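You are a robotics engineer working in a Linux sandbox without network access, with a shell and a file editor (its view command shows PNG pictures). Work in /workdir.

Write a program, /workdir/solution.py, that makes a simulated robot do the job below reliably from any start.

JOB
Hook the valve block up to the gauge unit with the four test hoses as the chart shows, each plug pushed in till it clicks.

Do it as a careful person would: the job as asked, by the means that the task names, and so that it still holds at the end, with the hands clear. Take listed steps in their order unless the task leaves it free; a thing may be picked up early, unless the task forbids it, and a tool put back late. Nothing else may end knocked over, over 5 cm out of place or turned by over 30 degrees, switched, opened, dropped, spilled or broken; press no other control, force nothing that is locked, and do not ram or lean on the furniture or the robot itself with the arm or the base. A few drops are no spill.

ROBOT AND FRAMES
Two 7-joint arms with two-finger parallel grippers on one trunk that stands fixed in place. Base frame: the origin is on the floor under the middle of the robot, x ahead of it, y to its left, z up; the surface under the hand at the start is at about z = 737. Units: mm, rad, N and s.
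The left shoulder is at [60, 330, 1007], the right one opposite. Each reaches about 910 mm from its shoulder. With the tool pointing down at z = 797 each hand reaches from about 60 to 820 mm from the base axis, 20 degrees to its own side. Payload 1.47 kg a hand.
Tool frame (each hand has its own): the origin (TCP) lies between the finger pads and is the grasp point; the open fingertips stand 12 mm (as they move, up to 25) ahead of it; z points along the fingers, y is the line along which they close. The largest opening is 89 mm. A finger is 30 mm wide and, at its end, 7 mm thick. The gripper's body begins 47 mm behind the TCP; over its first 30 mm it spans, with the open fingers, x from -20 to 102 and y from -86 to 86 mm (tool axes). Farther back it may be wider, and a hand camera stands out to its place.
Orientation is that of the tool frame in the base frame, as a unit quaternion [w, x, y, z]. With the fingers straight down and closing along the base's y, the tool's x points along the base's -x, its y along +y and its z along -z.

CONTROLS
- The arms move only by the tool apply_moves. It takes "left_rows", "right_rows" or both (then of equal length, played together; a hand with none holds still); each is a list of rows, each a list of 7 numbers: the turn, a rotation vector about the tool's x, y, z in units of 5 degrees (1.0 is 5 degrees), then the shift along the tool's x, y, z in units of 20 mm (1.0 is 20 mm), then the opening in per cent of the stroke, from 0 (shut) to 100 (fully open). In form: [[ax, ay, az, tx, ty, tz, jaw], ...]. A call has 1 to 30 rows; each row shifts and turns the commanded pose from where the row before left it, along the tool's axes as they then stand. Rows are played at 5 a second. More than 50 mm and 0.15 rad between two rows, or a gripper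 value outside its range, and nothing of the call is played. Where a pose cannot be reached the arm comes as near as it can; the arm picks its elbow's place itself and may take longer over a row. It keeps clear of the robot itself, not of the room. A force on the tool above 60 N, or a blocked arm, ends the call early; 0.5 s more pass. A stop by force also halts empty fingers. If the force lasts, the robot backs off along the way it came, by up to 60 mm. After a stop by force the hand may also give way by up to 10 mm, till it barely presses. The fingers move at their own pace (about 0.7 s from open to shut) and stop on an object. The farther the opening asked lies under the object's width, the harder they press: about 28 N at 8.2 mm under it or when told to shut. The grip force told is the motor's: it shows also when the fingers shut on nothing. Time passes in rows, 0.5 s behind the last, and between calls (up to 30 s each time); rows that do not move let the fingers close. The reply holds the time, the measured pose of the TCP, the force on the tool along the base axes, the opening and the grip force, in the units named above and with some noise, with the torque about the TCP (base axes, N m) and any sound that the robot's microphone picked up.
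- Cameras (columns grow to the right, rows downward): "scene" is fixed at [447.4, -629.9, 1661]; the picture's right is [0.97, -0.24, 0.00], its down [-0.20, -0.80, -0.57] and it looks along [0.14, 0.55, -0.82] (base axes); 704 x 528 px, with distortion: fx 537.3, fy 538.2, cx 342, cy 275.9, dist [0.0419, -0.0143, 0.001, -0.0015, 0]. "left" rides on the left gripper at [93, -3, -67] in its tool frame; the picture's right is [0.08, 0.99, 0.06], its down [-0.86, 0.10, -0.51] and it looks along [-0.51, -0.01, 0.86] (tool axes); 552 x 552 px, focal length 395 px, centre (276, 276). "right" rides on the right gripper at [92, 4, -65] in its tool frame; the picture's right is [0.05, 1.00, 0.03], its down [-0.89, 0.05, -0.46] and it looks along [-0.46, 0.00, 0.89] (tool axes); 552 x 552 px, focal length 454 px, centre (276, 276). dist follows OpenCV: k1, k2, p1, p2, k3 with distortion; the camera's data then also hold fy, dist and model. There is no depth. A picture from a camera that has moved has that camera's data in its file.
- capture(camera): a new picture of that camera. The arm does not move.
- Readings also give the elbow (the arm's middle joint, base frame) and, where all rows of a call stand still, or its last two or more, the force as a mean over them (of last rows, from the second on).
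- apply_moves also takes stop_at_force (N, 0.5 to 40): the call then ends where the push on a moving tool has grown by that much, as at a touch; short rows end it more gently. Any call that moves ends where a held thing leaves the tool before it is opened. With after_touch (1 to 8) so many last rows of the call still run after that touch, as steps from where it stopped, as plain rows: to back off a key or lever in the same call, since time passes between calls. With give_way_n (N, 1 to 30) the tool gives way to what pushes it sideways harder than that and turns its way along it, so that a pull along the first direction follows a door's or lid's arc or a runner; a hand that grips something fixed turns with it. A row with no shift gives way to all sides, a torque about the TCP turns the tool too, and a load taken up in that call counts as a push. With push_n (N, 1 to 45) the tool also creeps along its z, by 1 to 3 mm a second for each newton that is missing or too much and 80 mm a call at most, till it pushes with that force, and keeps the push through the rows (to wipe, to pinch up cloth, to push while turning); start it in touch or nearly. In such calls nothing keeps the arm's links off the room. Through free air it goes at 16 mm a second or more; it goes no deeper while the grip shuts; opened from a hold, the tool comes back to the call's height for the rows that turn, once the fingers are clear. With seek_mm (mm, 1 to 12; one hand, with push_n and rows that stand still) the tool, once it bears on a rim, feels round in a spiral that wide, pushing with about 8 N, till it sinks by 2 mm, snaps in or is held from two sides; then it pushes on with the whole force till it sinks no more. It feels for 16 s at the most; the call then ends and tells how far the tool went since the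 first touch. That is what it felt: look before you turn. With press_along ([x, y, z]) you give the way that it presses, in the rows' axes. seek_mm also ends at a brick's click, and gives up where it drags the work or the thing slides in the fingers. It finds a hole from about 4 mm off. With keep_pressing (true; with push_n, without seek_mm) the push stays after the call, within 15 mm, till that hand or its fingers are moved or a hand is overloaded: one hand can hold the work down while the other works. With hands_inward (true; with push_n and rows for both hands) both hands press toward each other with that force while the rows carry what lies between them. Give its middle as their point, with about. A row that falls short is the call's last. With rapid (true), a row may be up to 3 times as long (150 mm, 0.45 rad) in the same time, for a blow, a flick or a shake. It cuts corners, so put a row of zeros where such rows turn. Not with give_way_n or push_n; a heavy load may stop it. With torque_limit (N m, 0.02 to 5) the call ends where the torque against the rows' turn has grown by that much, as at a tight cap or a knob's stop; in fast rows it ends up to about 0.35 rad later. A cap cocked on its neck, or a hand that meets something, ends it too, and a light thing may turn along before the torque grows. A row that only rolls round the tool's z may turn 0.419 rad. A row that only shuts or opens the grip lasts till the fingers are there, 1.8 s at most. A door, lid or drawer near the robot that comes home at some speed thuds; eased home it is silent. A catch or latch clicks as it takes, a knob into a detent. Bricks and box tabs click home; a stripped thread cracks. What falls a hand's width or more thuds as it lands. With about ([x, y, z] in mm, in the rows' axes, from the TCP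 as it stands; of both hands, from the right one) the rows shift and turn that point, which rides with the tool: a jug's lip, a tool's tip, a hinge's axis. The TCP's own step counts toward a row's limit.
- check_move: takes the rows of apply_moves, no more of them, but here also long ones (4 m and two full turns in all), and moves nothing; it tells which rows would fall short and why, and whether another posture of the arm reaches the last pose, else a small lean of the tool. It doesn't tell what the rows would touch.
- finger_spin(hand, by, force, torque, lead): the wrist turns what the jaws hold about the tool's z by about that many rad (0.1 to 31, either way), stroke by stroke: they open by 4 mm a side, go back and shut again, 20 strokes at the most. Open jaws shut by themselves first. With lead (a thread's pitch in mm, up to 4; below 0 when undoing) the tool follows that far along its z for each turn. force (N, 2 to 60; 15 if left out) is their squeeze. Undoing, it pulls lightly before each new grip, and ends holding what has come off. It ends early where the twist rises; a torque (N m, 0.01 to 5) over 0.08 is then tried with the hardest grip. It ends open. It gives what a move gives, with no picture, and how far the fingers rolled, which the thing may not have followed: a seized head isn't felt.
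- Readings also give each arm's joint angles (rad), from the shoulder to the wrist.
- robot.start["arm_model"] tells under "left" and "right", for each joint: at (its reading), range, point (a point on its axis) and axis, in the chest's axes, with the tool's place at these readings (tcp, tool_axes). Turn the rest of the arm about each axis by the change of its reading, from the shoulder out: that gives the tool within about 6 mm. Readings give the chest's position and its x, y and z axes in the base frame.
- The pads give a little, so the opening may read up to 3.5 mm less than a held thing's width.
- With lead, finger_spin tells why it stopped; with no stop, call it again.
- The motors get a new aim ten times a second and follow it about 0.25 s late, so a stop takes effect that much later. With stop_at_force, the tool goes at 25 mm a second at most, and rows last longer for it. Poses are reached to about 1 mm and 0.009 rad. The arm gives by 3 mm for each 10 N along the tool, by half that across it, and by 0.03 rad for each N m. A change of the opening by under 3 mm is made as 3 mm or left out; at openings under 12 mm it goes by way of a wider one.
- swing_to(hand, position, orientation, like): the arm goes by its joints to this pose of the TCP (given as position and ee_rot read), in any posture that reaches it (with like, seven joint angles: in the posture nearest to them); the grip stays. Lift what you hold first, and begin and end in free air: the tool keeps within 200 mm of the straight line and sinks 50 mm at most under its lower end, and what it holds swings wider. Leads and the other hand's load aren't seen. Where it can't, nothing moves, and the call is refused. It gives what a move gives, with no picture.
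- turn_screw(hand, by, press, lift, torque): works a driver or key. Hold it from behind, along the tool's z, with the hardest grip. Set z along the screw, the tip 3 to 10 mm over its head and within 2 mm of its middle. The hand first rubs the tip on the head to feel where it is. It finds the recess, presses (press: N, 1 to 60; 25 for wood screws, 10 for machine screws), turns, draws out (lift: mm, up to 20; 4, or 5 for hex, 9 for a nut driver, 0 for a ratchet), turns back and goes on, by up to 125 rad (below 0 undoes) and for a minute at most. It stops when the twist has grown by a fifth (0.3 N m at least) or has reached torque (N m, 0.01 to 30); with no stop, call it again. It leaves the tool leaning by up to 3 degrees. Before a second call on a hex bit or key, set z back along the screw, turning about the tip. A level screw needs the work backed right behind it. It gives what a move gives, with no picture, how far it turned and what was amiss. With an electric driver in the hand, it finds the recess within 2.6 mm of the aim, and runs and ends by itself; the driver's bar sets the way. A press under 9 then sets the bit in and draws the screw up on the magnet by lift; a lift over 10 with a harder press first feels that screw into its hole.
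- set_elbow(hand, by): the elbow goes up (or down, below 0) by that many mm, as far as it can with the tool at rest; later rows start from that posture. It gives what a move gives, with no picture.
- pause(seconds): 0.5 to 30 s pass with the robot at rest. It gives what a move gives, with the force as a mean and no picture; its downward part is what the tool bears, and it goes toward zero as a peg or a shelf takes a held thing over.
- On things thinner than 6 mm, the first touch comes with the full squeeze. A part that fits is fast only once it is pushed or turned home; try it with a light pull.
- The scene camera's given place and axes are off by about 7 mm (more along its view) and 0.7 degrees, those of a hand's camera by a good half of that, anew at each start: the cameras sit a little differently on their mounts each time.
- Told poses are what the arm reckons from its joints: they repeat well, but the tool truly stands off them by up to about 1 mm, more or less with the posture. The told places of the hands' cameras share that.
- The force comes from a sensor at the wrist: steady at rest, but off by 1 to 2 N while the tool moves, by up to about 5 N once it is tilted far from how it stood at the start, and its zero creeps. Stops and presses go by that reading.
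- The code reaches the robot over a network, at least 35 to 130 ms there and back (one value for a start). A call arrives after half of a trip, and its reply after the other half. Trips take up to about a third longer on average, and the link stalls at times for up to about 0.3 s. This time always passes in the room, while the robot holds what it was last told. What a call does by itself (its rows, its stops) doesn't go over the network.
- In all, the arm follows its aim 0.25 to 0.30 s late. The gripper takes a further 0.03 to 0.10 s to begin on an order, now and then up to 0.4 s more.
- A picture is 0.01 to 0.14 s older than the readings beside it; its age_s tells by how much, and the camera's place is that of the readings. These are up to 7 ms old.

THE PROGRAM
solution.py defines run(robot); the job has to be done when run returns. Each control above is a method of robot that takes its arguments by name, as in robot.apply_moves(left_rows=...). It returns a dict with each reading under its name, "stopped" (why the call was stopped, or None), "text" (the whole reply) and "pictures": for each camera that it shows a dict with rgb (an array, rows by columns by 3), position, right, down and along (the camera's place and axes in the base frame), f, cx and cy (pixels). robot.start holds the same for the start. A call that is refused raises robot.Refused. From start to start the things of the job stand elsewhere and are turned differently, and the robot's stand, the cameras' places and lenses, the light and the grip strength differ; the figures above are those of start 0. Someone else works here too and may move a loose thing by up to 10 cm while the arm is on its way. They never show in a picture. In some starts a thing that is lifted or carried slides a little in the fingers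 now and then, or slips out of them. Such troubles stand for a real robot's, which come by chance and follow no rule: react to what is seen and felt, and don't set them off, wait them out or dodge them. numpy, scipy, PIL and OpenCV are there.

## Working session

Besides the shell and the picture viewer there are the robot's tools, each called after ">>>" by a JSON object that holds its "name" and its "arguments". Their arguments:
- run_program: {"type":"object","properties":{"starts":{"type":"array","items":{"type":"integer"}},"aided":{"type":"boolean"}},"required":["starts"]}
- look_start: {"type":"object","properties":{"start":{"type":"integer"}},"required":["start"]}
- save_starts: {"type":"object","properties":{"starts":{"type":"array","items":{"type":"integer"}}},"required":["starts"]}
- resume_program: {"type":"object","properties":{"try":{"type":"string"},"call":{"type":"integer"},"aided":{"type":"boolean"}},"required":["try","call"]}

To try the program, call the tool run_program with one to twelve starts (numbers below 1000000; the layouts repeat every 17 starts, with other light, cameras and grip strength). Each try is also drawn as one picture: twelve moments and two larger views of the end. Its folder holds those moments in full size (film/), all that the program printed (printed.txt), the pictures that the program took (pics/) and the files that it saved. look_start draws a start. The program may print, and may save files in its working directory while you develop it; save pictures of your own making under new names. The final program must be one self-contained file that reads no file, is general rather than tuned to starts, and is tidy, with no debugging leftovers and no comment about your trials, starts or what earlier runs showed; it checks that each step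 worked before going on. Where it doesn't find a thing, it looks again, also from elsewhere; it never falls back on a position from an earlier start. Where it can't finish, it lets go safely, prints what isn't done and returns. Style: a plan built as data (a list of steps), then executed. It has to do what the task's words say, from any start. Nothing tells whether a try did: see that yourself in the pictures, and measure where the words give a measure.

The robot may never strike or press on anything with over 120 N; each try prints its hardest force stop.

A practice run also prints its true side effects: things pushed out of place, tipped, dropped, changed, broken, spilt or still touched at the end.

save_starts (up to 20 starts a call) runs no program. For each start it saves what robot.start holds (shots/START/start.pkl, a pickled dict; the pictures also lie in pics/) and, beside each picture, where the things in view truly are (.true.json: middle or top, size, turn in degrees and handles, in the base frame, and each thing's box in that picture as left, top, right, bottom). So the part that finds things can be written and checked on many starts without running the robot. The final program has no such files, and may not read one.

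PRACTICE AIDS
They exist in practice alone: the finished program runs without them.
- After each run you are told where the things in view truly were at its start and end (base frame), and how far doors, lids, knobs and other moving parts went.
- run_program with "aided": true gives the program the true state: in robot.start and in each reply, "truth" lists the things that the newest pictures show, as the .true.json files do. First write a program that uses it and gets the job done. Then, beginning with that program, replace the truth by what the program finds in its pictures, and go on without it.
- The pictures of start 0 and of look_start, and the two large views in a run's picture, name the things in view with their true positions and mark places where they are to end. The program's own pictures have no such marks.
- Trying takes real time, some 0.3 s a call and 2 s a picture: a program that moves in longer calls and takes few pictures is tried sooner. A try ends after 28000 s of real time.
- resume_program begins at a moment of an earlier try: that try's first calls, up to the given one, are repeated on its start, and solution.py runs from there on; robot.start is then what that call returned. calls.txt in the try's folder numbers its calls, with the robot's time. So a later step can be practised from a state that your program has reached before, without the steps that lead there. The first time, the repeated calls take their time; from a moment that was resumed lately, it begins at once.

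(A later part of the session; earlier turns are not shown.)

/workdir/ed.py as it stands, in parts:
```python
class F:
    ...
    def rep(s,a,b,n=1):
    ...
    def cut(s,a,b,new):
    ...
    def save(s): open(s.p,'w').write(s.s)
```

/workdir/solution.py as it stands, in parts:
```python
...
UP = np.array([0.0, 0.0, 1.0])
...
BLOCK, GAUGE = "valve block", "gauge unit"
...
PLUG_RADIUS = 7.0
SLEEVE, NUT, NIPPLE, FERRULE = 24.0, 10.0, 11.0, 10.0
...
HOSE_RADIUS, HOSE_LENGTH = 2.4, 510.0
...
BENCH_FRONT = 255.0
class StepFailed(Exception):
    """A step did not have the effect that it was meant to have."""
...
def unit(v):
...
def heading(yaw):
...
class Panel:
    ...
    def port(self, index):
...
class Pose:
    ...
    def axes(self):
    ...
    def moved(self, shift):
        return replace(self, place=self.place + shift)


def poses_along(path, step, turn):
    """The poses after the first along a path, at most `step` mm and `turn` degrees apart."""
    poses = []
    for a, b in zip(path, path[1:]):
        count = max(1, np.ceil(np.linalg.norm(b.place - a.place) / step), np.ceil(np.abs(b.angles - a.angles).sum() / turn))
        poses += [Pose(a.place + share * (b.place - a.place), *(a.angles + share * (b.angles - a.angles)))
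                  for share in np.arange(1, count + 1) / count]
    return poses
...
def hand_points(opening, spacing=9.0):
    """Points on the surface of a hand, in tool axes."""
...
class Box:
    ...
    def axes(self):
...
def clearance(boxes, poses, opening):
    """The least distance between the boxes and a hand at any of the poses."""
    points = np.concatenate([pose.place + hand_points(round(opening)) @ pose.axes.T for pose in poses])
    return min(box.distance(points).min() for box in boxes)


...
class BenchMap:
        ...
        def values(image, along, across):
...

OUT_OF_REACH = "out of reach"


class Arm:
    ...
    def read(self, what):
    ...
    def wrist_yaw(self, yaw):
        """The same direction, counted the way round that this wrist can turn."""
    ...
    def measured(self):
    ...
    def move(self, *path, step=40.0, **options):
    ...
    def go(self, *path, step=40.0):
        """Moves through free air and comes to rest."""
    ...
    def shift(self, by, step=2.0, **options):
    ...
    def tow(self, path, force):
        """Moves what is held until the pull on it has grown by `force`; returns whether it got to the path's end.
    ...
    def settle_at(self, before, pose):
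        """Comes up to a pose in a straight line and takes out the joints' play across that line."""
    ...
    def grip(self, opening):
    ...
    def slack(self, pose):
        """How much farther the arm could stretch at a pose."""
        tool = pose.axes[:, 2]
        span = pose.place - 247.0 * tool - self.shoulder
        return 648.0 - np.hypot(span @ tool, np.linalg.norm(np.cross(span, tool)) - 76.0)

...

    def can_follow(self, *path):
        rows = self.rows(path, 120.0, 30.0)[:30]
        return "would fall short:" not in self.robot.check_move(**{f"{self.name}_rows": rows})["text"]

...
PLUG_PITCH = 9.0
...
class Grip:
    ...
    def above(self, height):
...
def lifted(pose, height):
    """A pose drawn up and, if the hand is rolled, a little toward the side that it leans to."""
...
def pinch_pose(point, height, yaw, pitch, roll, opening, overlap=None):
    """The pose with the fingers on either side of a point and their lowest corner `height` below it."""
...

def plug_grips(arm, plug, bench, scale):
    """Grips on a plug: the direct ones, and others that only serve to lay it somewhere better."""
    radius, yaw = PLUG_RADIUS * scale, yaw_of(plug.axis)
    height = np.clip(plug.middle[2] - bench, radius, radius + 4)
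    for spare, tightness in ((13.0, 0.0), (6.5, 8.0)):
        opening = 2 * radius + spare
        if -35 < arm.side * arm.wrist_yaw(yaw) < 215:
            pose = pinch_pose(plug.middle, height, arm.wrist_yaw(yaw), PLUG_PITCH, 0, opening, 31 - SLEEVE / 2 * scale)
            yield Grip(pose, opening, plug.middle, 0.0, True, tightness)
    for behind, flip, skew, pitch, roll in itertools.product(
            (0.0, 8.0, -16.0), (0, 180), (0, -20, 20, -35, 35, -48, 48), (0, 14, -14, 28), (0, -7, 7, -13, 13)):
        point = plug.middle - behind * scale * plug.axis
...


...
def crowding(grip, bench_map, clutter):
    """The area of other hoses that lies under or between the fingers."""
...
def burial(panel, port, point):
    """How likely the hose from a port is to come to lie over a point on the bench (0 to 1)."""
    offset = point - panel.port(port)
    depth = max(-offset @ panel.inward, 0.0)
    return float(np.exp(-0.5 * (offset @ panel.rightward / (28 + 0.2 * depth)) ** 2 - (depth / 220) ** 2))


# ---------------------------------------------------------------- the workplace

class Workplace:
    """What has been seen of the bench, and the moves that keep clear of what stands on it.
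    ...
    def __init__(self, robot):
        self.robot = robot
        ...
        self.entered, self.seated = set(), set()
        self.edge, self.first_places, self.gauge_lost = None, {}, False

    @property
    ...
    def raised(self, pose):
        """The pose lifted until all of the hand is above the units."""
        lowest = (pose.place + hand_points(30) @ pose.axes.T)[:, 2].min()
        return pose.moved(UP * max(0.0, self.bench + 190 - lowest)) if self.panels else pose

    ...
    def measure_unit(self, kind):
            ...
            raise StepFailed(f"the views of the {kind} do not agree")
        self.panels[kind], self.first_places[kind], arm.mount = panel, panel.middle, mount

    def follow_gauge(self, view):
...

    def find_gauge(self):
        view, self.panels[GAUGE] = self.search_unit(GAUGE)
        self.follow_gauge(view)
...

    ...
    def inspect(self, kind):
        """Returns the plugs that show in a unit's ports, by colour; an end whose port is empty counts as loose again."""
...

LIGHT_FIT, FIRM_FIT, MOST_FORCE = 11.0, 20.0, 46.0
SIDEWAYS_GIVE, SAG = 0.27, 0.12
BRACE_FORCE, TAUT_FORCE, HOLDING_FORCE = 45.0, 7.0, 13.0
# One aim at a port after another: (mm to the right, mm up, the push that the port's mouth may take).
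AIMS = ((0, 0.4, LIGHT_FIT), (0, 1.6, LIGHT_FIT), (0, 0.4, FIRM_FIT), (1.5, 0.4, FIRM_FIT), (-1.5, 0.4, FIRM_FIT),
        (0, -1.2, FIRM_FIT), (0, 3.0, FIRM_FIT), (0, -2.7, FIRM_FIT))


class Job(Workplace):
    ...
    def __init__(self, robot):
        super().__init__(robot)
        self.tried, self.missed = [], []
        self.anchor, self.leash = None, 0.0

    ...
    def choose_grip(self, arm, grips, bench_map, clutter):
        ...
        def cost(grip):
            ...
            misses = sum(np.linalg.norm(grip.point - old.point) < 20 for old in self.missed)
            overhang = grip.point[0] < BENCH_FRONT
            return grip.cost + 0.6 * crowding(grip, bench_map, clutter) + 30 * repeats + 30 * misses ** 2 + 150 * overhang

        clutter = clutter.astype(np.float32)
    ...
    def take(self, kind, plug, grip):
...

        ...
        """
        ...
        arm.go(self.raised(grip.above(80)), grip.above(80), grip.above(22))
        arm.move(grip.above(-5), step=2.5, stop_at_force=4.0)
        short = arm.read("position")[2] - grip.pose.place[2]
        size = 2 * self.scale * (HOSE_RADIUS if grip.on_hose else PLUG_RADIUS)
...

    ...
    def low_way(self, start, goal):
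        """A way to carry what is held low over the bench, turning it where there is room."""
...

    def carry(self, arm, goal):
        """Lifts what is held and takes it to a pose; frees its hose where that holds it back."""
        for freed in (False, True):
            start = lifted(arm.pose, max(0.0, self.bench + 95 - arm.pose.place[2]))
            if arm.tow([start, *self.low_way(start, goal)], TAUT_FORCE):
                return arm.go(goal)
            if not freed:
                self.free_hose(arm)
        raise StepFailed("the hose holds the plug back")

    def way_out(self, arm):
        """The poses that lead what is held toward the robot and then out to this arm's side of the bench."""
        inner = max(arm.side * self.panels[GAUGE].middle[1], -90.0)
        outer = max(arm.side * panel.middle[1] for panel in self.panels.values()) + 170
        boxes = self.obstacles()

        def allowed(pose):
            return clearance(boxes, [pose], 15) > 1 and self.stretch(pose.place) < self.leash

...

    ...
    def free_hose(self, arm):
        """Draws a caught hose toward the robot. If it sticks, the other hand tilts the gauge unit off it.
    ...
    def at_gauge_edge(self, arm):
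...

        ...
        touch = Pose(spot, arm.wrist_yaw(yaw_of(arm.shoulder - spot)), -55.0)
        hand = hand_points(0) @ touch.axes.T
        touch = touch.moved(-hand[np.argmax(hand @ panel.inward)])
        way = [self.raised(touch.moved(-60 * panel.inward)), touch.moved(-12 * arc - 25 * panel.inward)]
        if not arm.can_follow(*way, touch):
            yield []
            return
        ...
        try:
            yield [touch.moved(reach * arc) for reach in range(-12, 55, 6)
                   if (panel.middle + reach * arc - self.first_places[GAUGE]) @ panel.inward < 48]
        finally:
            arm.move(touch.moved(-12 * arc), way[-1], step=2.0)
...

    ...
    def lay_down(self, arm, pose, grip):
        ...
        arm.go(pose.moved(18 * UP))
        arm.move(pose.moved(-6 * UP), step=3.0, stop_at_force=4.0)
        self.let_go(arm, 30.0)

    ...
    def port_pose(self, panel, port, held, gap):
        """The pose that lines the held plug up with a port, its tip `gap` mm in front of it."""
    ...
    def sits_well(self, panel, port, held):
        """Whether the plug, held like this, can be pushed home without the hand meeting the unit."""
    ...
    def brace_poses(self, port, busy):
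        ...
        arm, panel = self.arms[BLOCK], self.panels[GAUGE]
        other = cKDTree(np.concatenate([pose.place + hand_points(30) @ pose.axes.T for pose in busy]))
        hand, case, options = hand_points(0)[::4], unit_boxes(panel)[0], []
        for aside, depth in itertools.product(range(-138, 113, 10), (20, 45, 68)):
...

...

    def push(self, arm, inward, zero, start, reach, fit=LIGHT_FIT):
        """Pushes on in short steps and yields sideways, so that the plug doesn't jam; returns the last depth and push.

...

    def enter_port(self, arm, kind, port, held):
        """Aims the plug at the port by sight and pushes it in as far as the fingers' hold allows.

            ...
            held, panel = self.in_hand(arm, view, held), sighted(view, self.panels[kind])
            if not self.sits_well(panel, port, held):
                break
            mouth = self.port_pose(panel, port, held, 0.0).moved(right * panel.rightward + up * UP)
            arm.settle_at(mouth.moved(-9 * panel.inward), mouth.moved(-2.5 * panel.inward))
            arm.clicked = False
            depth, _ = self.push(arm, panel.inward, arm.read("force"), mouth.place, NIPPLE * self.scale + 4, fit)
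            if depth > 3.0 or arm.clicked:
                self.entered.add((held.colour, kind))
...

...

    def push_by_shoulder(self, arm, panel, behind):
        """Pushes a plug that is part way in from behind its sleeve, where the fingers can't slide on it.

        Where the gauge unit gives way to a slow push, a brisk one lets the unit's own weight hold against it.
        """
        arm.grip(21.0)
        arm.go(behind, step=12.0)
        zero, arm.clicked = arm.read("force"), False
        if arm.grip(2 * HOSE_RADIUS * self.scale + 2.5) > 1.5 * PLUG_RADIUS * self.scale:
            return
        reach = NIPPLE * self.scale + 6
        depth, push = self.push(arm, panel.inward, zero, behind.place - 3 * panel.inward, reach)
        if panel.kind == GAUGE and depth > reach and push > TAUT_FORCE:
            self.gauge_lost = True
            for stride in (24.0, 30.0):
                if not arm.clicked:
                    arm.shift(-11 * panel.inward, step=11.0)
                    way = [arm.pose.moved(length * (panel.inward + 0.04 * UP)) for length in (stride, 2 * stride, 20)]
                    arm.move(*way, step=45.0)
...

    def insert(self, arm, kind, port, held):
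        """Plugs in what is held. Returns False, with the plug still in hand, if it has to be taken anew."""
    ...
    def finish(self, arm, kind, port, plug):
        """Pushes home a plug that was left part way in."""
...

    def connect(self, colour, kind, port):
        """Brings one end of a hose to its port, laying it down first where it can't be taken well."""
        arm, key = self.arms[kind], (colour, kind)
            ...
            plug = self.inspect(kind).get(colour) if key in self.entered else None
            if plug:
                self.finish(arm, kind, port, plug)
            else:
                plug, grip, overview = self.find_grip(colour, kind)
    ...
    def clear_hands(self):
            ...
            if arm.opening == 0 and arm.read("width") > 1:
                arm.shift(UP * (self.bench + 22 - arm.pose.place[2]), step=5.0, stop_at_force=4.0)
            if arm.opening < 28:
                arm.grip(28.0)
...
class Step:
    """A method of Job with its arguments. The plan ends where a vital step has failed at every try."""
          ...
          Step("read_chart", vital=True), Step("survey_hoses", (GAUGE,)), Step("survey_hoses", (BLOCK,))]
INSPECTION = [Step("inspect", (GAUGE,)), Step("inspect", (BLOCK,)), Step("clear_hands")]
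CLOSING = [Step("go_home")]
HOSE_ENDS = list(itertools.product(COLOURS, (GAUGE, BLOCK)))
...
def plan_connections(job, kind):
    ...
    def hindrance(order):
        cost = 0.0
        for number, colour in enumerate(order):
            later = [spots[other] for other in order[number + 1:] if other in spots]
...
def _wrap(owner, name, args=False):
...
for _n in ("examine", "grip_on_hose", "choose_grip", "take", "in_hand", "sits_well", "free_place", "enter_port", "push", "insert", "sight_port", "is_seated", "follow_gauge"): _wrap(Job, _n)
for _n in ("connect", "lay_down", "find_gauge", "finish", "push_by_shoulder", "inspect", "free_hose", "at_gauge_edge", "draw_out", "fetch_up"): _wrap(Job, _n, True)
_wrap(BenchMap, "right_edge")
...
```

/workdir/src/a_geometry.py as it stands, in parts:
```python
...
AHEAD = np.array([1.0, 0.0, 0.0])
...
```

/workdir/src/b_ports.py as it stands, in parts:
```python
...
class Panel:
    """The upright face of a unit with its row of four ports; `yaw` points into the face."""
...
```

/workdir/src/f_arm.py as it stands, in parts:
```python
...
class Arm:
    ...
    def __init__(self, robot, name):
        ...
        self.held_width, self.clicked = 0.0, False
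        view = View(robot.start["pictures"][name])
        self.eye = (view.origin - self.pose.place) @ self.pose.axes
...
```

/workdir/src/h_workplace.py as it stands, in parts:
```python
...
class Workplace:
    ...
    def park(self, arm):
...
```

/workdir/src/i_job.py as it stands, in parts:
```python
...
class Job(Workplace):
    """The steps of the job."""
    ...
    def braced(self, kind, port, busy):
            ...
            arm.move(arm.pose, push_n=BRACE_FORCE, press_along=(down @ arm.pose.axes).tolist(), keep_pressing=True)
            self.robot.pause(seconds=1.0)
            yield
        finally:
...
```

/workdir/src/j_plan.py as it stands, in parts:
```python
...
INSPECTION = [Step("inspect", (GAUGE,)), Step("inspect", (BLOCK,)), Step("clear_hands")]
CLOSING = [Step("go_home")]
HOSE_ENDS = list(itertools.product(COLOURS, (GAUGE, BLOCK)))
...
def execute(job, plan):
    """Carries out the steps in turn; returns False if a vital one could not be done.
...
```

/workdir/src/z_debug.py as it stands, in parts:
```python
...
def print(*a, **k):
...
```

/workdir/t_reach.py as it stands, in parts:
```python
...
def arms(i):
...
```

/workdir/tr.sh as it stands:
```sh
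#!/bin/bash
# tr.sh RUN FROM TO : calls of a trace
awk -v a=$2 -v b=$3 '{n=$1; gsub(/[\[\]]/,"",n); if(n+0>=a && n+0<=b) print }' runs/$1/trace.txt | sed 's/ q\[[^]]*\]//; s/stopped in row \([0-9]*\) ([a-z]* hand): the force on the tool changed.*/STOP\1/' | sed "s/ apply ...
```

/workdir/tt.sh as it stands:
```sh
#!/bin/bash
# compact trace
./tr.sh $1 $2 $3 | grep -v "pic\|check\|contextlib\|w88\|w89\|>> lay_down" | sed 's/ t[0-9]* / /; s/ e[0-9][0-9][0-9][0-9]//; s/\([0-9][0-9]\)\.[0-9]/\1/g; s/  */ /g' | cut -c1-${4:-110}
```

View /tmp/a.png

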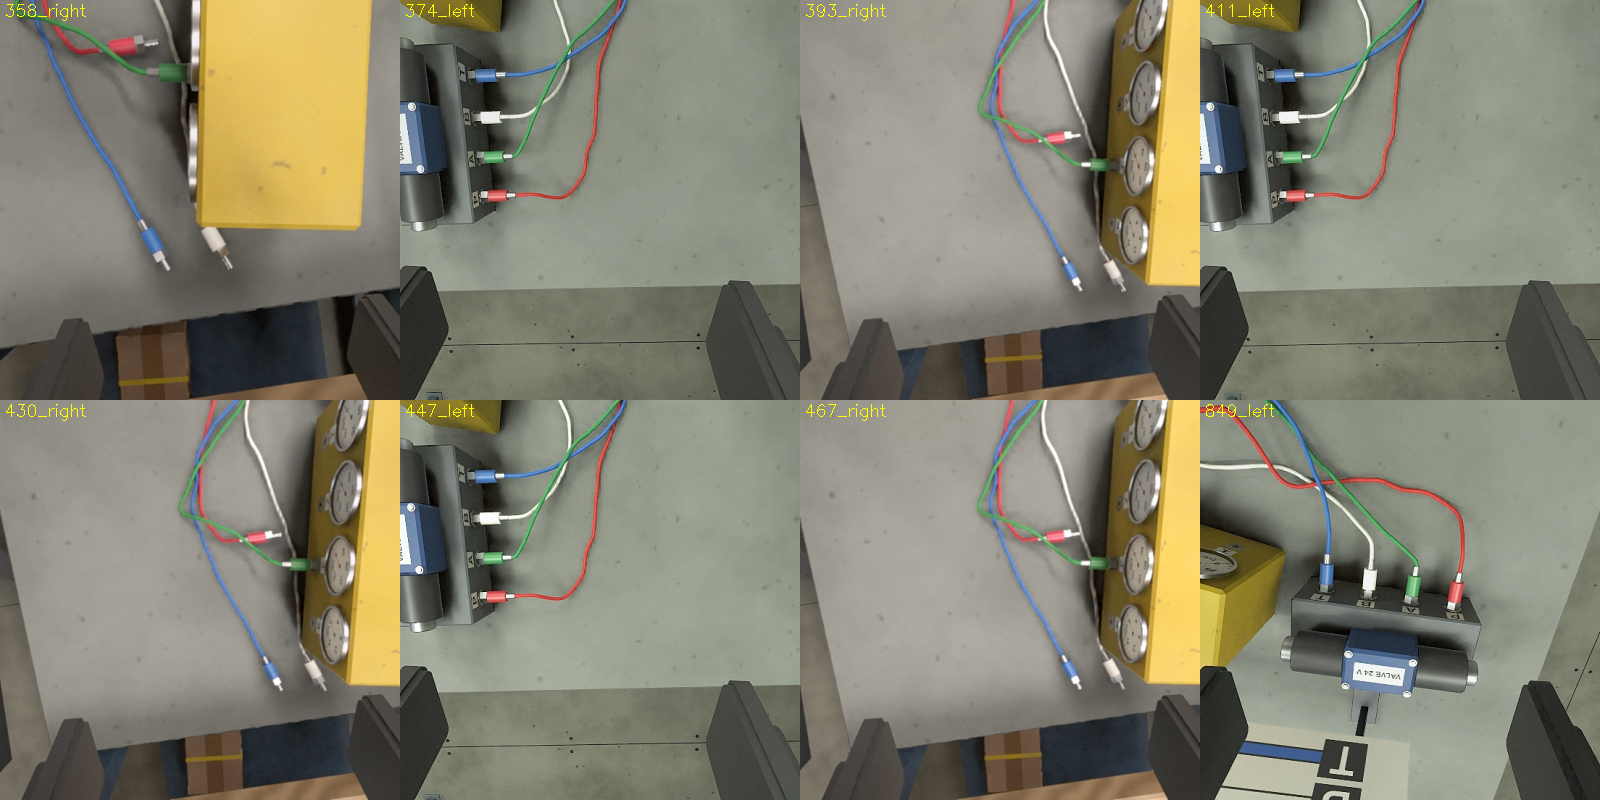

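```bash
cd /workdir && cat ed.py build.sh && cat > e21.py <<'E'
from ed import F
F('d').rep('''        return replace(self, place=self.place + shift)
''','''        return replace(self, place=self.place + shift)

    def turned(self, pivot, angle):
        """The pose swung about an upright line."""
        place = pivot + Rotation.from_euler("z", angle, degrees=True).apply(self.place - pivot)
        return replace(self, place=place, yaw=self.yaw + angle)

    def hand(self, opening):
        return self.place + hand_points(round(opening)) @ self.axes.T
''').rep('''    points = np.concatenate([pose.place + hand_points(round(opening)) @ pose.axes.T for pose in poses])
''','''    points = np.concatenate([pose.hand(opening) for pose in poses])
''').save()

F('g').rep('''def plug_grips(arm, plug, bench, scale):
''','''def sleeve_pose(point, height, yaw, opening, scale):
    """The pose that holds a plug by its sleeve so that it can be pushed home."""
    return pinch_pose(point, height, yaw, PLUG_PITCH, 0, opening, 31 - SLEEVE / 2 * scale)


def plug_grips(arm, plug, bench, scale):
''').rep('''            pose = pinch_pose(plug.middle, height, arm.wrist_yaw(yaw), PLUG_PITCH, 0, opening, 31 - SLEEVE / 2 * scale)
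''','''            pose = sleeve_pose(plug.middle, height, arm.wrist_yaw(yaw), opening, scale)
''').rep('''    """How likely the hose from a port is to come to lie over a point on the bench (0 to 1)."""
    offset = point - panel.port(port)
    depth = max(-offset @ panel.inward, 0.0)
    return float(np.exp(-0.5 * (offset @ panel.rightward / (28 + 0.2 * depth)) ** 2 - (depth / 220) ** 2))
''','''    """How likely the hose from a port is to come to lie over a point on the bench (0 to 1).

    From the gauge unit it swings round to the left, toward the block.
    """
    offset = point - panel.port(port)
    depth, aside = max(-offset @ panel.inward, 0.0), offset @ panel.rightward
    width = 28 + (1.5 if panel.kind == GAUGE and aside < 0 else 0.2) * depth
    return float(np.exp(-0.5 * (aside / width) ** 2 - (depth / 220) ** 2))
''').save()

F('h').rep('''        self.edge, self.first_places, self.gauge_lost = None, {}, False
''','''        self.edge, self.first_panels, self.gauge_lost = None, {}, False
''').rep('''        self.panels[kind], self.first_places[kind], arm.mount = panel, panel.middle, mount
''','''        self.panels[kind], self.first_panels[kind], arm.mount = panel, panel, mount
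''').rep('''        lowest = (pose.place + hand_points(30) @ pose.axes.T)[:, 2].min()
''','''        lowest = pose.hand(30)[:, 2].min()
''').rep('''    def find_gauge(self):
''','''    def gauge_drift(self, port=1.5):
        """How far inward the gauge unit has slid since it was first seen, at a port or at its middle."""
        panel = self.panels[GAUGE]
        return float((panel.port(port) - self.first_panels[GAUGE].port(port)) @ panel.inward)

    def find_gauge(self):
''').save()

F('i').rep('''LIGHT_FIT, FIRM_FIT, MOST_FORCE = 11.0, 20.0, 46.0
''','''TOUCH, LIGHT_FIT, FIRM_FIT, MOST_FORCE = 4.0, 11.0, 20.0, 46.0
''').rep('''AIMS = ((0, 0.4, LIGHT_FIT), (0, 1.6, LIGHT_FIT), (0, 0.4, FIRM_FIT), (1.5, 0.4, FIRM_FIT), (-1.5, 0.4, FIRM_FIT),
        (0, -1.2, FIRM_FIT), (0, 3.0, FIRM_FIT), (0, -2.7, FIRM_FIT))
''','''AIMS = ((0.1, 1.0, LIGHT_FIT), (0.3, 2.0, LIGHT_FIT), (0.1, 1.0, FIRM_FIT), (0, -0.4, FIRM_FIT), (1.5, 1.0, FIRM_FIT),
        (-1.5, 1.0, FIRM_FIT), (0, 3.3, FIRM_FIT), (0, -2.0, FIRM_FIT))
# The left hand can't reach over the gauge unit's far port, unless that end is drawn nearer by so much.
FAR_PORT, NEARER = 3, 50.0
''').rep('''        self.tried, self.missed = [], []
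''','''        self.tried, self.missed, self.snags = [], [], 0
''').rep('''            overhang = grip.point[0] < BENCH_FRONT
            return grip.cost + 0.6 * crowding(grip, bench_map, clutter) + 30 * repeats + 30 * misses ** 2 + 150 * overhang
''','''            overhang, crowd = grip.point[0] < BENCH_FRONT, crowding(grip, bench_map, clutter)
            return grip.cost + 0.6 * crowd + 0.005 * crowd ** 2 + 30 * repeats + 30 * misses ** 2 + 150 * overhang
''').rep('''        arm.move(grip.above(-5), step=2.5, stop_at_force=4.0)
''','''        arm.move(grip.above(-5), step=2.5, stop_at_force=TOUCH)
''').rep('''step=3.0, stop_at_force=4.0)
''','''step=3.0, stop_at_force=TOUCH)
''').rep('''step=5.0, stop_at_force=4.0)
''','''step=5.0, stop_at_force=TOUCH)
''').cut('''    def carry(self, arm, goal):''','''    def way_out(self, arm):''','''    def carry(self, arm, goal):
        """Lifts what is held and takes it to a pose; frees its hose where that holds it back.

        A hose that is already plugged into the gauge unit could drag it along, so then it first tries other grips.
        """
        gently = self.snags < 2 and any(kind == GAUGE for _, kind in self.entered)
        for last in (gently, True):
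            start = lifted(arm.pose, max(0.0, self.bench + 95 - arm.pose.place[2]))
            if arm.tow([start, *self.low_way(start, goal)], TOUCH if gently else TAUT_FORCE):
                self.snags = 0
                return arm.go(goal)
            if last:
                self.snags += 1
                raise StepFailed("the hose holds the plug back")
            self.free_hose(arm)

''').rep('''        hand = hand_points(0) @ touch.axes.T
        touch = touch.moved(-hand[np.argmax(hand @ panel.inward)])
''','''        hand = touch.hand(0)
        touch = touch.moved(spot - hand[np.argmax(hand @ panel.inward)])
''').rep('''        if not arm.can_follow(*way, touch):
''','''        if arm.room_beside(*way, touch) < 25 or not arm.can_follow(*way, touch):
''').rep('''            yield [touch.moved(reach * arc) for reach in range(-12, 55, 6)
                   if (panel.middle + reach * arc - self.first_places[GAUGE]) @ panel.inward < 48]
''','''            yield [touch.moved(reach * arc) for reach in range(-12, 55, 6)
                   if self.gauge_drift() + reach * arc @ panel.inward < 48]
''').rep('''        other = cKDTree(np.concatenate([pose.place + hand_points(30) @ pose.axes.T for pose in busy]))
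''','''        other = cKDTree(np.concatenate([pose.hand(30) for pose in busy]))
''').cut('''    def push(self, arm, inward, zero''','''    def enter_port(''','''    def backed(self, kind):
        """Whether a unit stands firm against a push."""
        return kind == BLOCK or self.arms[BLOCK].read("force")[2] > BRACE_FORCE / 3

    def push(self, arm, panel, zero, start, reach, fit=LIGHT_FIT):
        """Pushes on in short steps and yields sideways, so that the plug doesn't jam; returns the last depth.

        It ends at the click, `reach` mm past `start`, or where the force is too high for the depth.
        The depth counts from the other hand, which follows the unit that it holds.
        """
        inward, start = panel.inward, start - arm.other.read("position")
        for _ in range(40):
            force = arm.read("force") - zero
            push, depth = -float(force @ inward), float((arm.read("position") - arm.other.read("position") - start) @ inward)
            most = TAUT_FORCE if depth < -1.0 else fit if depth < 3.0 else MOST_FORCE
            if arm.clicked or depth > reach or push > most or not self.backed(panel.kind):
                break
            arm.shift(2.8 * (inward + SAG * (push > 1.5) * UP) + SIDEWAYS_GIVE * (force + push * inward), step=10.0)
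        arm.move(arm.measured())
        return depth

''').rep('''            if not self.sits_well(panel, port, held):
                break
            mouth = self.port_pose(panel, port, held, 0.0).moved(right * panel.rightward + up * UP)
            arm.settle_at(mouth.moved(-9 * panel.inward), mouth.moved(-2.5 * panel.inward))
            arm.clicked = False
            depth, _ = self.push(arm, panel.inward, arm.read("force"), mouth.place, NIPPLE * self.scale + 4, fit)
''','''            if not (self.sits_well(panel, port, held) and self.backed(kind)):
                break
            mouth = self.port_pose(panel, port, held, 0.0).moved(right * panel.rightward + up * UP)
            zero, arm.clicked = arm.read("force"), False
            arm.settle_at(mouth.moved(-9 * panel.inward), mouth.moved(-2.5 * panel.inward))
            depth = self.push(arm, panel, zero, mouth.place, NIPPLE * self.scale + 4, fit)
''').cut('''    def push_by_shoulder(''','''    def insert(''','''    def push_by_shoulder(self, arm, panel, behind):
        """Pushes a plug that is part way in from behind its sleeve, where the fingers can't slide on it."""
        arm.grip(21.0)
        arm.go(behind, step=12.0)
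        zero, arm.clicked = arm.read("force"), False
        if arm.grip(2 * HOSE_RADIUS * self.scale + 2.5) < 1.5 * PLUG_RADIUS * self.scale:
            self.push(arm, panel, zero, behind.place - 3 * panel.inward, NIPPLE * self.scale + 6)

    def leave_port(self, arm, key):
        """Lets go of a plug in its port. Where it has not clicked, the gauge unit may have given way instead."""
        if arm.clicked:
            self.seated.add(key)
        elif key[1] == GAUGE:
            self.gauge_lost = True
        arm.grip(28.0)
        arm.go(arm.pose.moved(20 * UP - 15 * heading(arm.pose.yaw)), step=15.0)

''').rep('''    def connect(self, colour, kind, port):
''','''    def swing_gauge(self, plug, drift):
        """Slides one end of the gauge unit, by a plug that sticks in it, until it stands `drift` inward of its first place."""
        arm, panel = self.arms[GAUGE], self.panels[GAUGE]
        side = np.sign(self.wiring[plug.colour, GAUGE] - 1.5)
        pivot = panel.middle + self.scale * (42 * panel.inward - 135 * side * panel.rightward)
        end = 1.5 + 1.5 * side
        turn = np.degrees((drift - self.gauge_drift(end)) / ((panel.port(end) - pivot) @ panel.rightward))
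        arm.opening, arm.clicked = 28.0, False
        hold = sleeve_pose(plug.middle, PLUG_RADIUS * self.scale, panel.yaw, arm.opening, self.scale)
        arm.go(self.raised(hold.moved(-30 * panel.inward)), hold.moved(25 * UP - 15 * panel.inward))
        arm.go(hold, step=12.0)
        arm.held_width = arm.grip(0.0)
        if arm.held_width > 1.5 * PLUG_RADIUS * self.scale:
            arm.tow([hold.turned(pivot, angle) for angle in np.linspace(0, turn, 7)[1:]], HOLDING_FORCE)
            arm.move(arm.measured())
        self.leave_port(arm, (plug.colour, GAUGE))
        self.gauge_lost = True

    def straighten_gauge(self, end):
        """Puts the gauge unit's end at a port back if it has slid far."""
        if self.gauge_lost:
            self.find_gauge()
        if abs(self.gauge_drift(end)) > 30:
            plugs = self.inspect(GAUGE)
            gaps = {colour: abs(self.wiring[colour, GAUGE] - end) for colour in plugs if (colour, GAUGE) in self.seated}
            if min(gaps.values(), default=3) < 2:
                self.swing_gauge(plugs[min(gaps, key=gaps.get)], 0.0)
                self.find_gauge()
            if abs(self.gauge_drift(end)) > 30:
                raise StepFailed("the gauge unit is not back in its place")

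    def connect(self, colour, kind, port):
''').rep('''            if plug:
                self.finish(arm, kind, port, plug)
''','''            if plug and (kind, port) == (GAUGE, FAR_PORT) and self.gauge_drift(port) > -NEARER / 2:
                self.swing_gauge(plug, -NEARER)
                plug = self.inspect(kind).get(colour)
            if plug:
                self.finish(arm, kind, port, plug)
''').save()

F('j').rep('''INSPECTION = [Step("inspect", (GAUGE,)), Step("inspect", (BLOCK,)), Step("clear_hands")]
''','''INSPECTION = [Step("straighten_gauge", (FAR_PORT,)), Step("straighten_gauge", (0,)),
              Step("inspect", (GAUGE,)), Step("inspect", (BLOCK,)), Step("clear_hands")]
''').rep('''        cost = 0.0
        for number''','''        cost = -0.02 * sum(number * job.wiring[colour, GAUGE] for number, colour in enumerate(order))
        for number''').save()

F('f').rep('''    def can_follow(self, *path):
''','''    def room_beside(self, *path):
        """The least gap between the other hand, as it stands, and this hand or its forearm on the way along a path."""
        other, gaps = cKDTree(self.other.pose.hand(self.other.opening)), []
        for pose in poses_along([self.pose, *path], 30.0, 15.0):
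            wrist = pose.place - WRIST * pose.axes[:, 2]
            forearm = wrist + np.outer(np.arange(0, 301, 20), unit(self.shoulder - wrist))
            gaps += [other.query(pose.hand(0)[::6])[0].min(), other.query(forearm)[0].min() - 55]
        return min(gaps)

    def can_follow(self, *path):
''').rep('''pose.place - 247.0 * tool''','''pose.place - WRIST * tool''').rep('''OUT_OF_REACH = "out of reach"
''','''OUT_OF_REACH = "out of reach"
WRIST = 247.0
''').save()
F('z').rep('''"draw_out", "fetch_up"): _wrap(Job, _n, True)''','''"draw_out", "fetch_up", "swing_gauge"): _wrap(Job, _n, True)
_wrap(Arm, "room_beside")''').save()
E
python3 e21.py && ./build.sh && python3 -c "import ast;ast.parse(open('solution.py').read())"; cat x_gauge.py; grep -n "first_places" src/*.py
```

```text
class F:
    def __init__(s,n):
        import glob; s.p=glob.glob(f'/workdir/src/{n}_*.py')[0]; s.s=open(s.p).read()
    def rep(s,a,b,n=1):
        assert a in s.s, ('missing',a[:60]); s.s=s.s.replace(a,b) if n==0 else s.s.replace(a,b,n); return s
    def cut(s,a,b,new):
        i=s.s.index(a); j=s.s.index(b,i+1) if b else len(s.s); s.s=s.s[:i]+new+s.s[j:]; return s
    def save(s): open(s.p,'w').write(s.s)
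#!/bin/bash
cd /workdir
if [ "$1" = final ]; then cat src/[a-y]_*.py > solution.py; else cat src/[a-y]_*.py $1 src/z_debug.py > solution.py; fi
python3 -m py_compile solution.py

_CAP = 330
_plan = plan_connections
def plan_connections(job): return [s for s in _plan(job) if s.arguments[1] == GAUGE and s.arguments[2] in (0, 3)]
ROUNDS = 1
```

>>> {"name": "save_starts", "arguments": {"starts": [170,177]}}

```text
shots/170: start.pkl, pics/000_scene.true.json, pics/000_right.true.json, pics/000_left.true.json
shots/177: start.pkl, pics/000_scene.true.json, pics/000_right.true.json, pics/000_left.true.json
```

```bash
cd /workdir && python3 - <<'E'
from ed import F
F('i').rep('''            self.robot.pause(seconds=1.0)
''','''            arm.reading = self.robot.pause(seconds=1.0)
''').save()
import pickle,base64,zlib,numpy as np
S=pickle.load(open('shots/170/start.pkl','rb'))
L=pickle.load(open('runs/038_start170/log.pkl','rb'))
for c in list(S['pictures']): S['pictures'][c]['rgb']=np.zeros((4,4,3),np.uint8)
mount={e['hand']:e['mount'] for e in L['log']}
blob=base64.b64encode(zlib.compress(pickle.dumps((S,L['panels'],L['edge'],mount)))).decode()
open('x_port3.py','w').write(f'''

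import base64, zlib, pickle
def run(robot):
    S, P, edge, mount = pickle.loads(zlib.decompress(base64.b64decode("{blob}")))
    now = robot.start; robot.start = S
    job = Job(robot); job.edge = edge
    job.panels = {{k: Panel(**v) for k, v in P.items()}}
    job.first_panels = dict(job.panels); job.first_panels[GAUGE] = replace(job.panels[GAUGE], middle=np.array(_FIRST[:3]), yaw=_FIRST[3])
    job.panels[GAUGE] = replace(job.panels[GAUGE], yaw=20.0)
    for i, c in enumerate(("red", "green", "white", "blue")): job.wiring[c, BLOCK] = i
    for i, c in enumerate(("white", "red", "green", "blue")): job.wiring[c, GAUGE] = i
    job.entered = set(HOSE_ENDS) - {{("green", GAUGE)}}; job.seated = job.entered - {{("blue", GAUGE)}}
    for a in job.arms.values(): a.reading = now; a.pose = a.measured(); a.mount = mount[a.name]
    l, r = job.arms[BLOCK], job.arms[GAUGE]
    l.rest_posture, r.rest_posture = map(np.array, _REST)
    l.opening = 0.0; r.opening = 7.5
    job.leave_port(r, ("blue", GAUGE))
    l.shift(90 * UP, step=18.0); l.pose = l.measured(); l.move(job.raised(l.pose.moved(-90 * l.pose.axes[:, 2]))); job.park(l)
    r.go(r.pose.moved(50 * UP - 40 * AHEAD))
    execute(job, [Step("connect", ("blue", GAUGE, 3))] + INSPECTION + CLOSING)
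    print(sorted(set(HOSE_ENDS) - job.seated), job.gauge_drift(0), job.gauge_drift(3))
''')
E
grep "calibrate" runs/038_start170/trace.txt | cut -c1-120; grep -E "swing [lr]" runs/038_start170/trace.txt | head -3 | cut -c1-150
```

```text
[14] == calibrate (Panel([701.3  53.9 782. ] y4.3 s1.062) [ 0.3  0.  -0.1 -1.3 -1.9  2.3] 0.27)
[28] == calibrate (Panel([ 711.6 -242.6  781.4] y11.2 s1.057) [-0.1  0.1 -0.4 -1.9 -2.1  7.7] 0.29)
  35 t56 swing r n0 [419.7, -330.0, 1075.4] F[0.0, 0.3, 0.2] w88.8 e1275 q[ 0.9 -0.6 -0.7  2.1 -0.4  1.5 -1.2]
  72 t154 swing l n0 [419.7, 330.4, 1075.1] F[-0.3, 0.1, -0.3] w88.8 e1293 q[ 0.5 -0.4 -0.4  2.1 -0.2  1.4 -1.4]
  221 t385 swing l n0 [420.0, 330.3, 1075.6] F[-0.2, 0.6, 0.0] w88.8 e1294 q[ 0.5 -0.4 -0.4  2.1 -0.1  1.4 -1.4]
```

```bash
cd /workdir && grep -q "^_FIRST" x_port3.py || cat >> x_port3.py <<'E'
_FIRST = [711.6, -242.6, 781.4, 11.2]
_REST = ([0.5, -0.4, -0.4, 2.1, -0.2, 1.4, -1.4], [0.9, -0.6, -0.7, 2.1, -0.4, 1.5, -1.2])
E
./build.sh x_port3.py && grep -c "arm.reading = self.robot.pause" solution.py
```

```text
1
```

>>> {"name": "resume_program", "arguments": {"try": "037_start170", "call": 419, "aided": true}}

```text
start 170: the program ran to its end; ended at 850 s after 78 calls; force stops 0; side effects: none; picture: runs/043_start170/film.png
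truly, at the start (base frame, mm): red gauge hose middle [629.0, -187.0, 740.0]; red hose plug middle [575.0, 59.0, 744.0], turned 133.0 degrees; red hose plug middle [656.0, -448.0, 744.0], turned 117.0 degrees; green gauge hose middle [449.0, -133.0, 741.0]; green hose plug middle [502.0, 133.0, 744.0], turned 71.0 degrees; green hose plug middle [447.0, -404.0, 744.0], turned 75.0 degrees; white gauge hose middle [681.0, -119.0, 740.0]; white hose plug middle [624.0, 146.0, 744.0], turned 121.0 degrees; white hose plug middle [698.0, -391.0, 744.0], turned 74.0 degrees; blue gauge hose middle [441.0, -49.0, 740.0]; blue hose plug middle [379.0, 210.0, 744.0], turned 84.0 degrees; blue hose plug middle [524.0, -302.0, 744.0], turned 130.0 degrees
truly, at the end (base frame, mm): red gauge hose middle [575.0, -59.0, 753.0]; red hose plug middle [685.0, 128.0, 781.0], turned -52.0 degrees; red hose plug middle [689.0, -198.0, 781.0], turned 105.0 degrees; green gauge hose middle [573.0, -141.0, 761.0]; green hose plug middle [689.0, 77.0, 781.0], turned -37.0 degrees; green hose plug middle [430.0, -362.0, 744.0], turned 29.0 degrees; white gauge hose middle [584.0, -66.0, 753.0]; white hose plug middle [693.0, 27.0, 781.0], turned 34.0 degrees; white hose plug middle [668.0, -125.0, 781.0], turned -82.0 degrees; blue gauge hose middle [626.0, -159.0, 768.0]; blue hose plug middle [697.0, -24.0, 781.0], turned 93.0 degrees; blue hose plug middle [729.0, -345.0, 781.0], turned 107.0 degrees
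[('green', 'gauge unit')] -10.326212378746108 7.40024109842318
real 182s cpu 9s
```

```bash
cd /workdir && ./tt.sh 043_start170 8 80 135 | sed 's/ q\[[^]]*\]//' | grep -v seated
```

```text
 8 r n3 [660 -366 869] F[-0.1 0.6 -0.6] w28
[8] >> connect (# blue gauge unit 3)
[8] >> inspect (# gauge unit)
[8] >> find_gauge (#)
 9 r n4 [660 -367 951] F[-0.3 0.5 -0.7] w28
[13] == inspect ['blue' 'red' 'white']
[13] >> swing_gauge (# Plug(blue [ 748 -351 781] ax[93. 37. 0.] s0.94) -500)
 14 r n12 [727 -360 825] F[-0.3 0.4 -0.7] w27
 15 r n4 [740 -354 800] F[-0.2 1.3 1.5] w27
 16 r n3 [740 -354 799] F[0.2 0.1 1.9] w14
 17 r n6 [650 -349 800] F[2.5 0.3 0.4] w14
 18 r n1 [650 -349 799] F[4.2 1.5 0.6] w14
 19 r n3 [650 -349 799] F[0.0 0.5 -0.4] w27
 20 r n3 [634 -350 818] F[-0.2 0.4 -0.7] w27
[20] >> inspect (# gauge unit)
[20] >> find_gauge (#)
 21 r n5 [634 -350 953] F[-0.2 0.5 -0.7] w27
[25] == inspect ['blue' 'red' 'white']
[25] >> finish (# right gauge unit 3 Plug(blue [ 658 -348 781] ax[100. 5. -0.] s0.95))
 26 r n9 [623 -351 825] F[-0.2 0.6 -0.5] w20
 28 l n19 [690 -283 959] F[-0.2 0.6 0.2] w0.0
 29 set_e l n0 [691 -282 960] F[-0.1 0.5 0.2] w0.0
 30 l n3 [691 -282 923] F[0.0 0.4 0.2] w0.0
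 31 l n10 [691 -283 911] F[-0.1 0.6 0.6] w0.0 STOP8
 32 l n3 [690 -282 911] F[4.6 -3.1 18] w0.0
 33 l n1 [690 -282 911] F[5.5 -3.2 24] w0.0
 34 pause l n0 [689 -281 910] F[8.9 -5.2 39] w0.0
[34] >> push_by_shoulder (# right Panel([ 675 -233 781] y3.5 s1.057) Pose([ 624 -350 800] [3.5 9. 0. ]))
 35 r n3 [623 -351 825] F[-0.1 0.5 -0.5] w20 O[689 -281 910][8.7 -5.3 40]
 36 r n4 [624 -350 800] F[0.2 0.4 0.1] w20 O[689 -281 910][8.8 -5.4 39]
 37 r n3 [625 -349 800] F[-0.8 1.1 0.1] w7.7 O[689 -281 910][8.8 -5.6 39]
 38 r n1 [627 -349 801] F[-1.4 0.3 -0.4] w8.0 O[689 -281 910][8.5 -5.3 39]
 39 r n1 [629 -349 800] F[-3.9 -0.2 0.6] w7.7 O[689 -281 910][9.0 -5.4 39]
 40 r n1 [629 -349 800] F[-11 -0.7 2.4] w7.7 O[689 -281 910][9.6 -5.7 39]
 41 r n1 [630 -348 800] F[-14 -1.2 1.4] w7.7 O[690 -280 910][10 -5.9 39]
 42 r n1 [632 -348 800] F[-16 -0.6 1.0] w7.7 O[691 -279 910][11 -6.3 39]
 43 r n1 [634 -348 800] F[-18 0.0 1.4] w7.7 O[693 -279 910][14 -6.4 39]
 44 r n1 [636 -347 800] F[-19 0.2 0.8] w7.7 O[694 -278 910][15 -6.2 39]
 45 r n1 [639 -346 801] F[-19 0.0 0.6] w7.7 heard: snap O[695 -276 910][17 -5.9 39]
 46 r n1 [639 -346 800] F[-4.5 -0.9 0.2] w7.7 O[694 -277 910][12 -3.7 40]
[46] == push 122
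 47 r n3 [639 -346 800] F[-0.1 0.5 -0.6] w27 O[693 -276 910][10 -1.2 40]
 48 r n3 [625 -347 820] F[-0.1 0.5 -0.5] w27 O[693 -276 910][10 -1.1 40]
 49 l n4 [695 -287 941] F[0.3 0.7 0.3] w0.0
 50 l n4 [649 -208 949] F[0.1 0.7 0.1] w0.0
 51 l n1 [649 -208 949] F[-0.2 0.6 0.2] w0.0
 54 r n3 [585 -349 870] F[-0.1 0.6 -0.6] w27
[54] >> inspect (# gauge unit)
 55 r n4 [585 -349 952] F[0.0 0.5 -0.5] w27
[57] == inspect ['blue' 'red' 'white']
[57] >> swing_gauge (# Plug(blue [ 666 -344 781] ax[100. 6. -0.] s0.94) 0.00)
 58 r n9 [645 -345 826] F[-0.2 0.7 -0.4] w28
 59 r n4 [660 -344 801] F[-0.2 0.6 -0.4] w28
 60 r n3 [659 -344 801] F[-0.4 0.7 -0.4] w14
 61 r n6 [710 -350 801] F[-3.8 -0.4 0.4] w14
 62 r n1 [710 -350 801] F[-0.2 0.6 -0.4] w14
 63 r n3 [710 -349 801] F[-0.3 0.7 -0.3] w27
 64 r n3 [695 -353 821] F[-0.1 0.8 -0.5] w27
[64] >> find_gauge (#)
 65 r n5 [695 -353 953] F[-0.2 0.7 -0.5] w27
[67] >> inspect (# gauge unit)
[69] == inspect ['blue' 'red' 'white']
[69] >> inspect (# valve block)
[74] == inspect ['blue' 'green' 'red' 'white']
```

```bash
cd /workdir; cp -r src bak/src_043; ./build.sh
```

```text
(no output)
```

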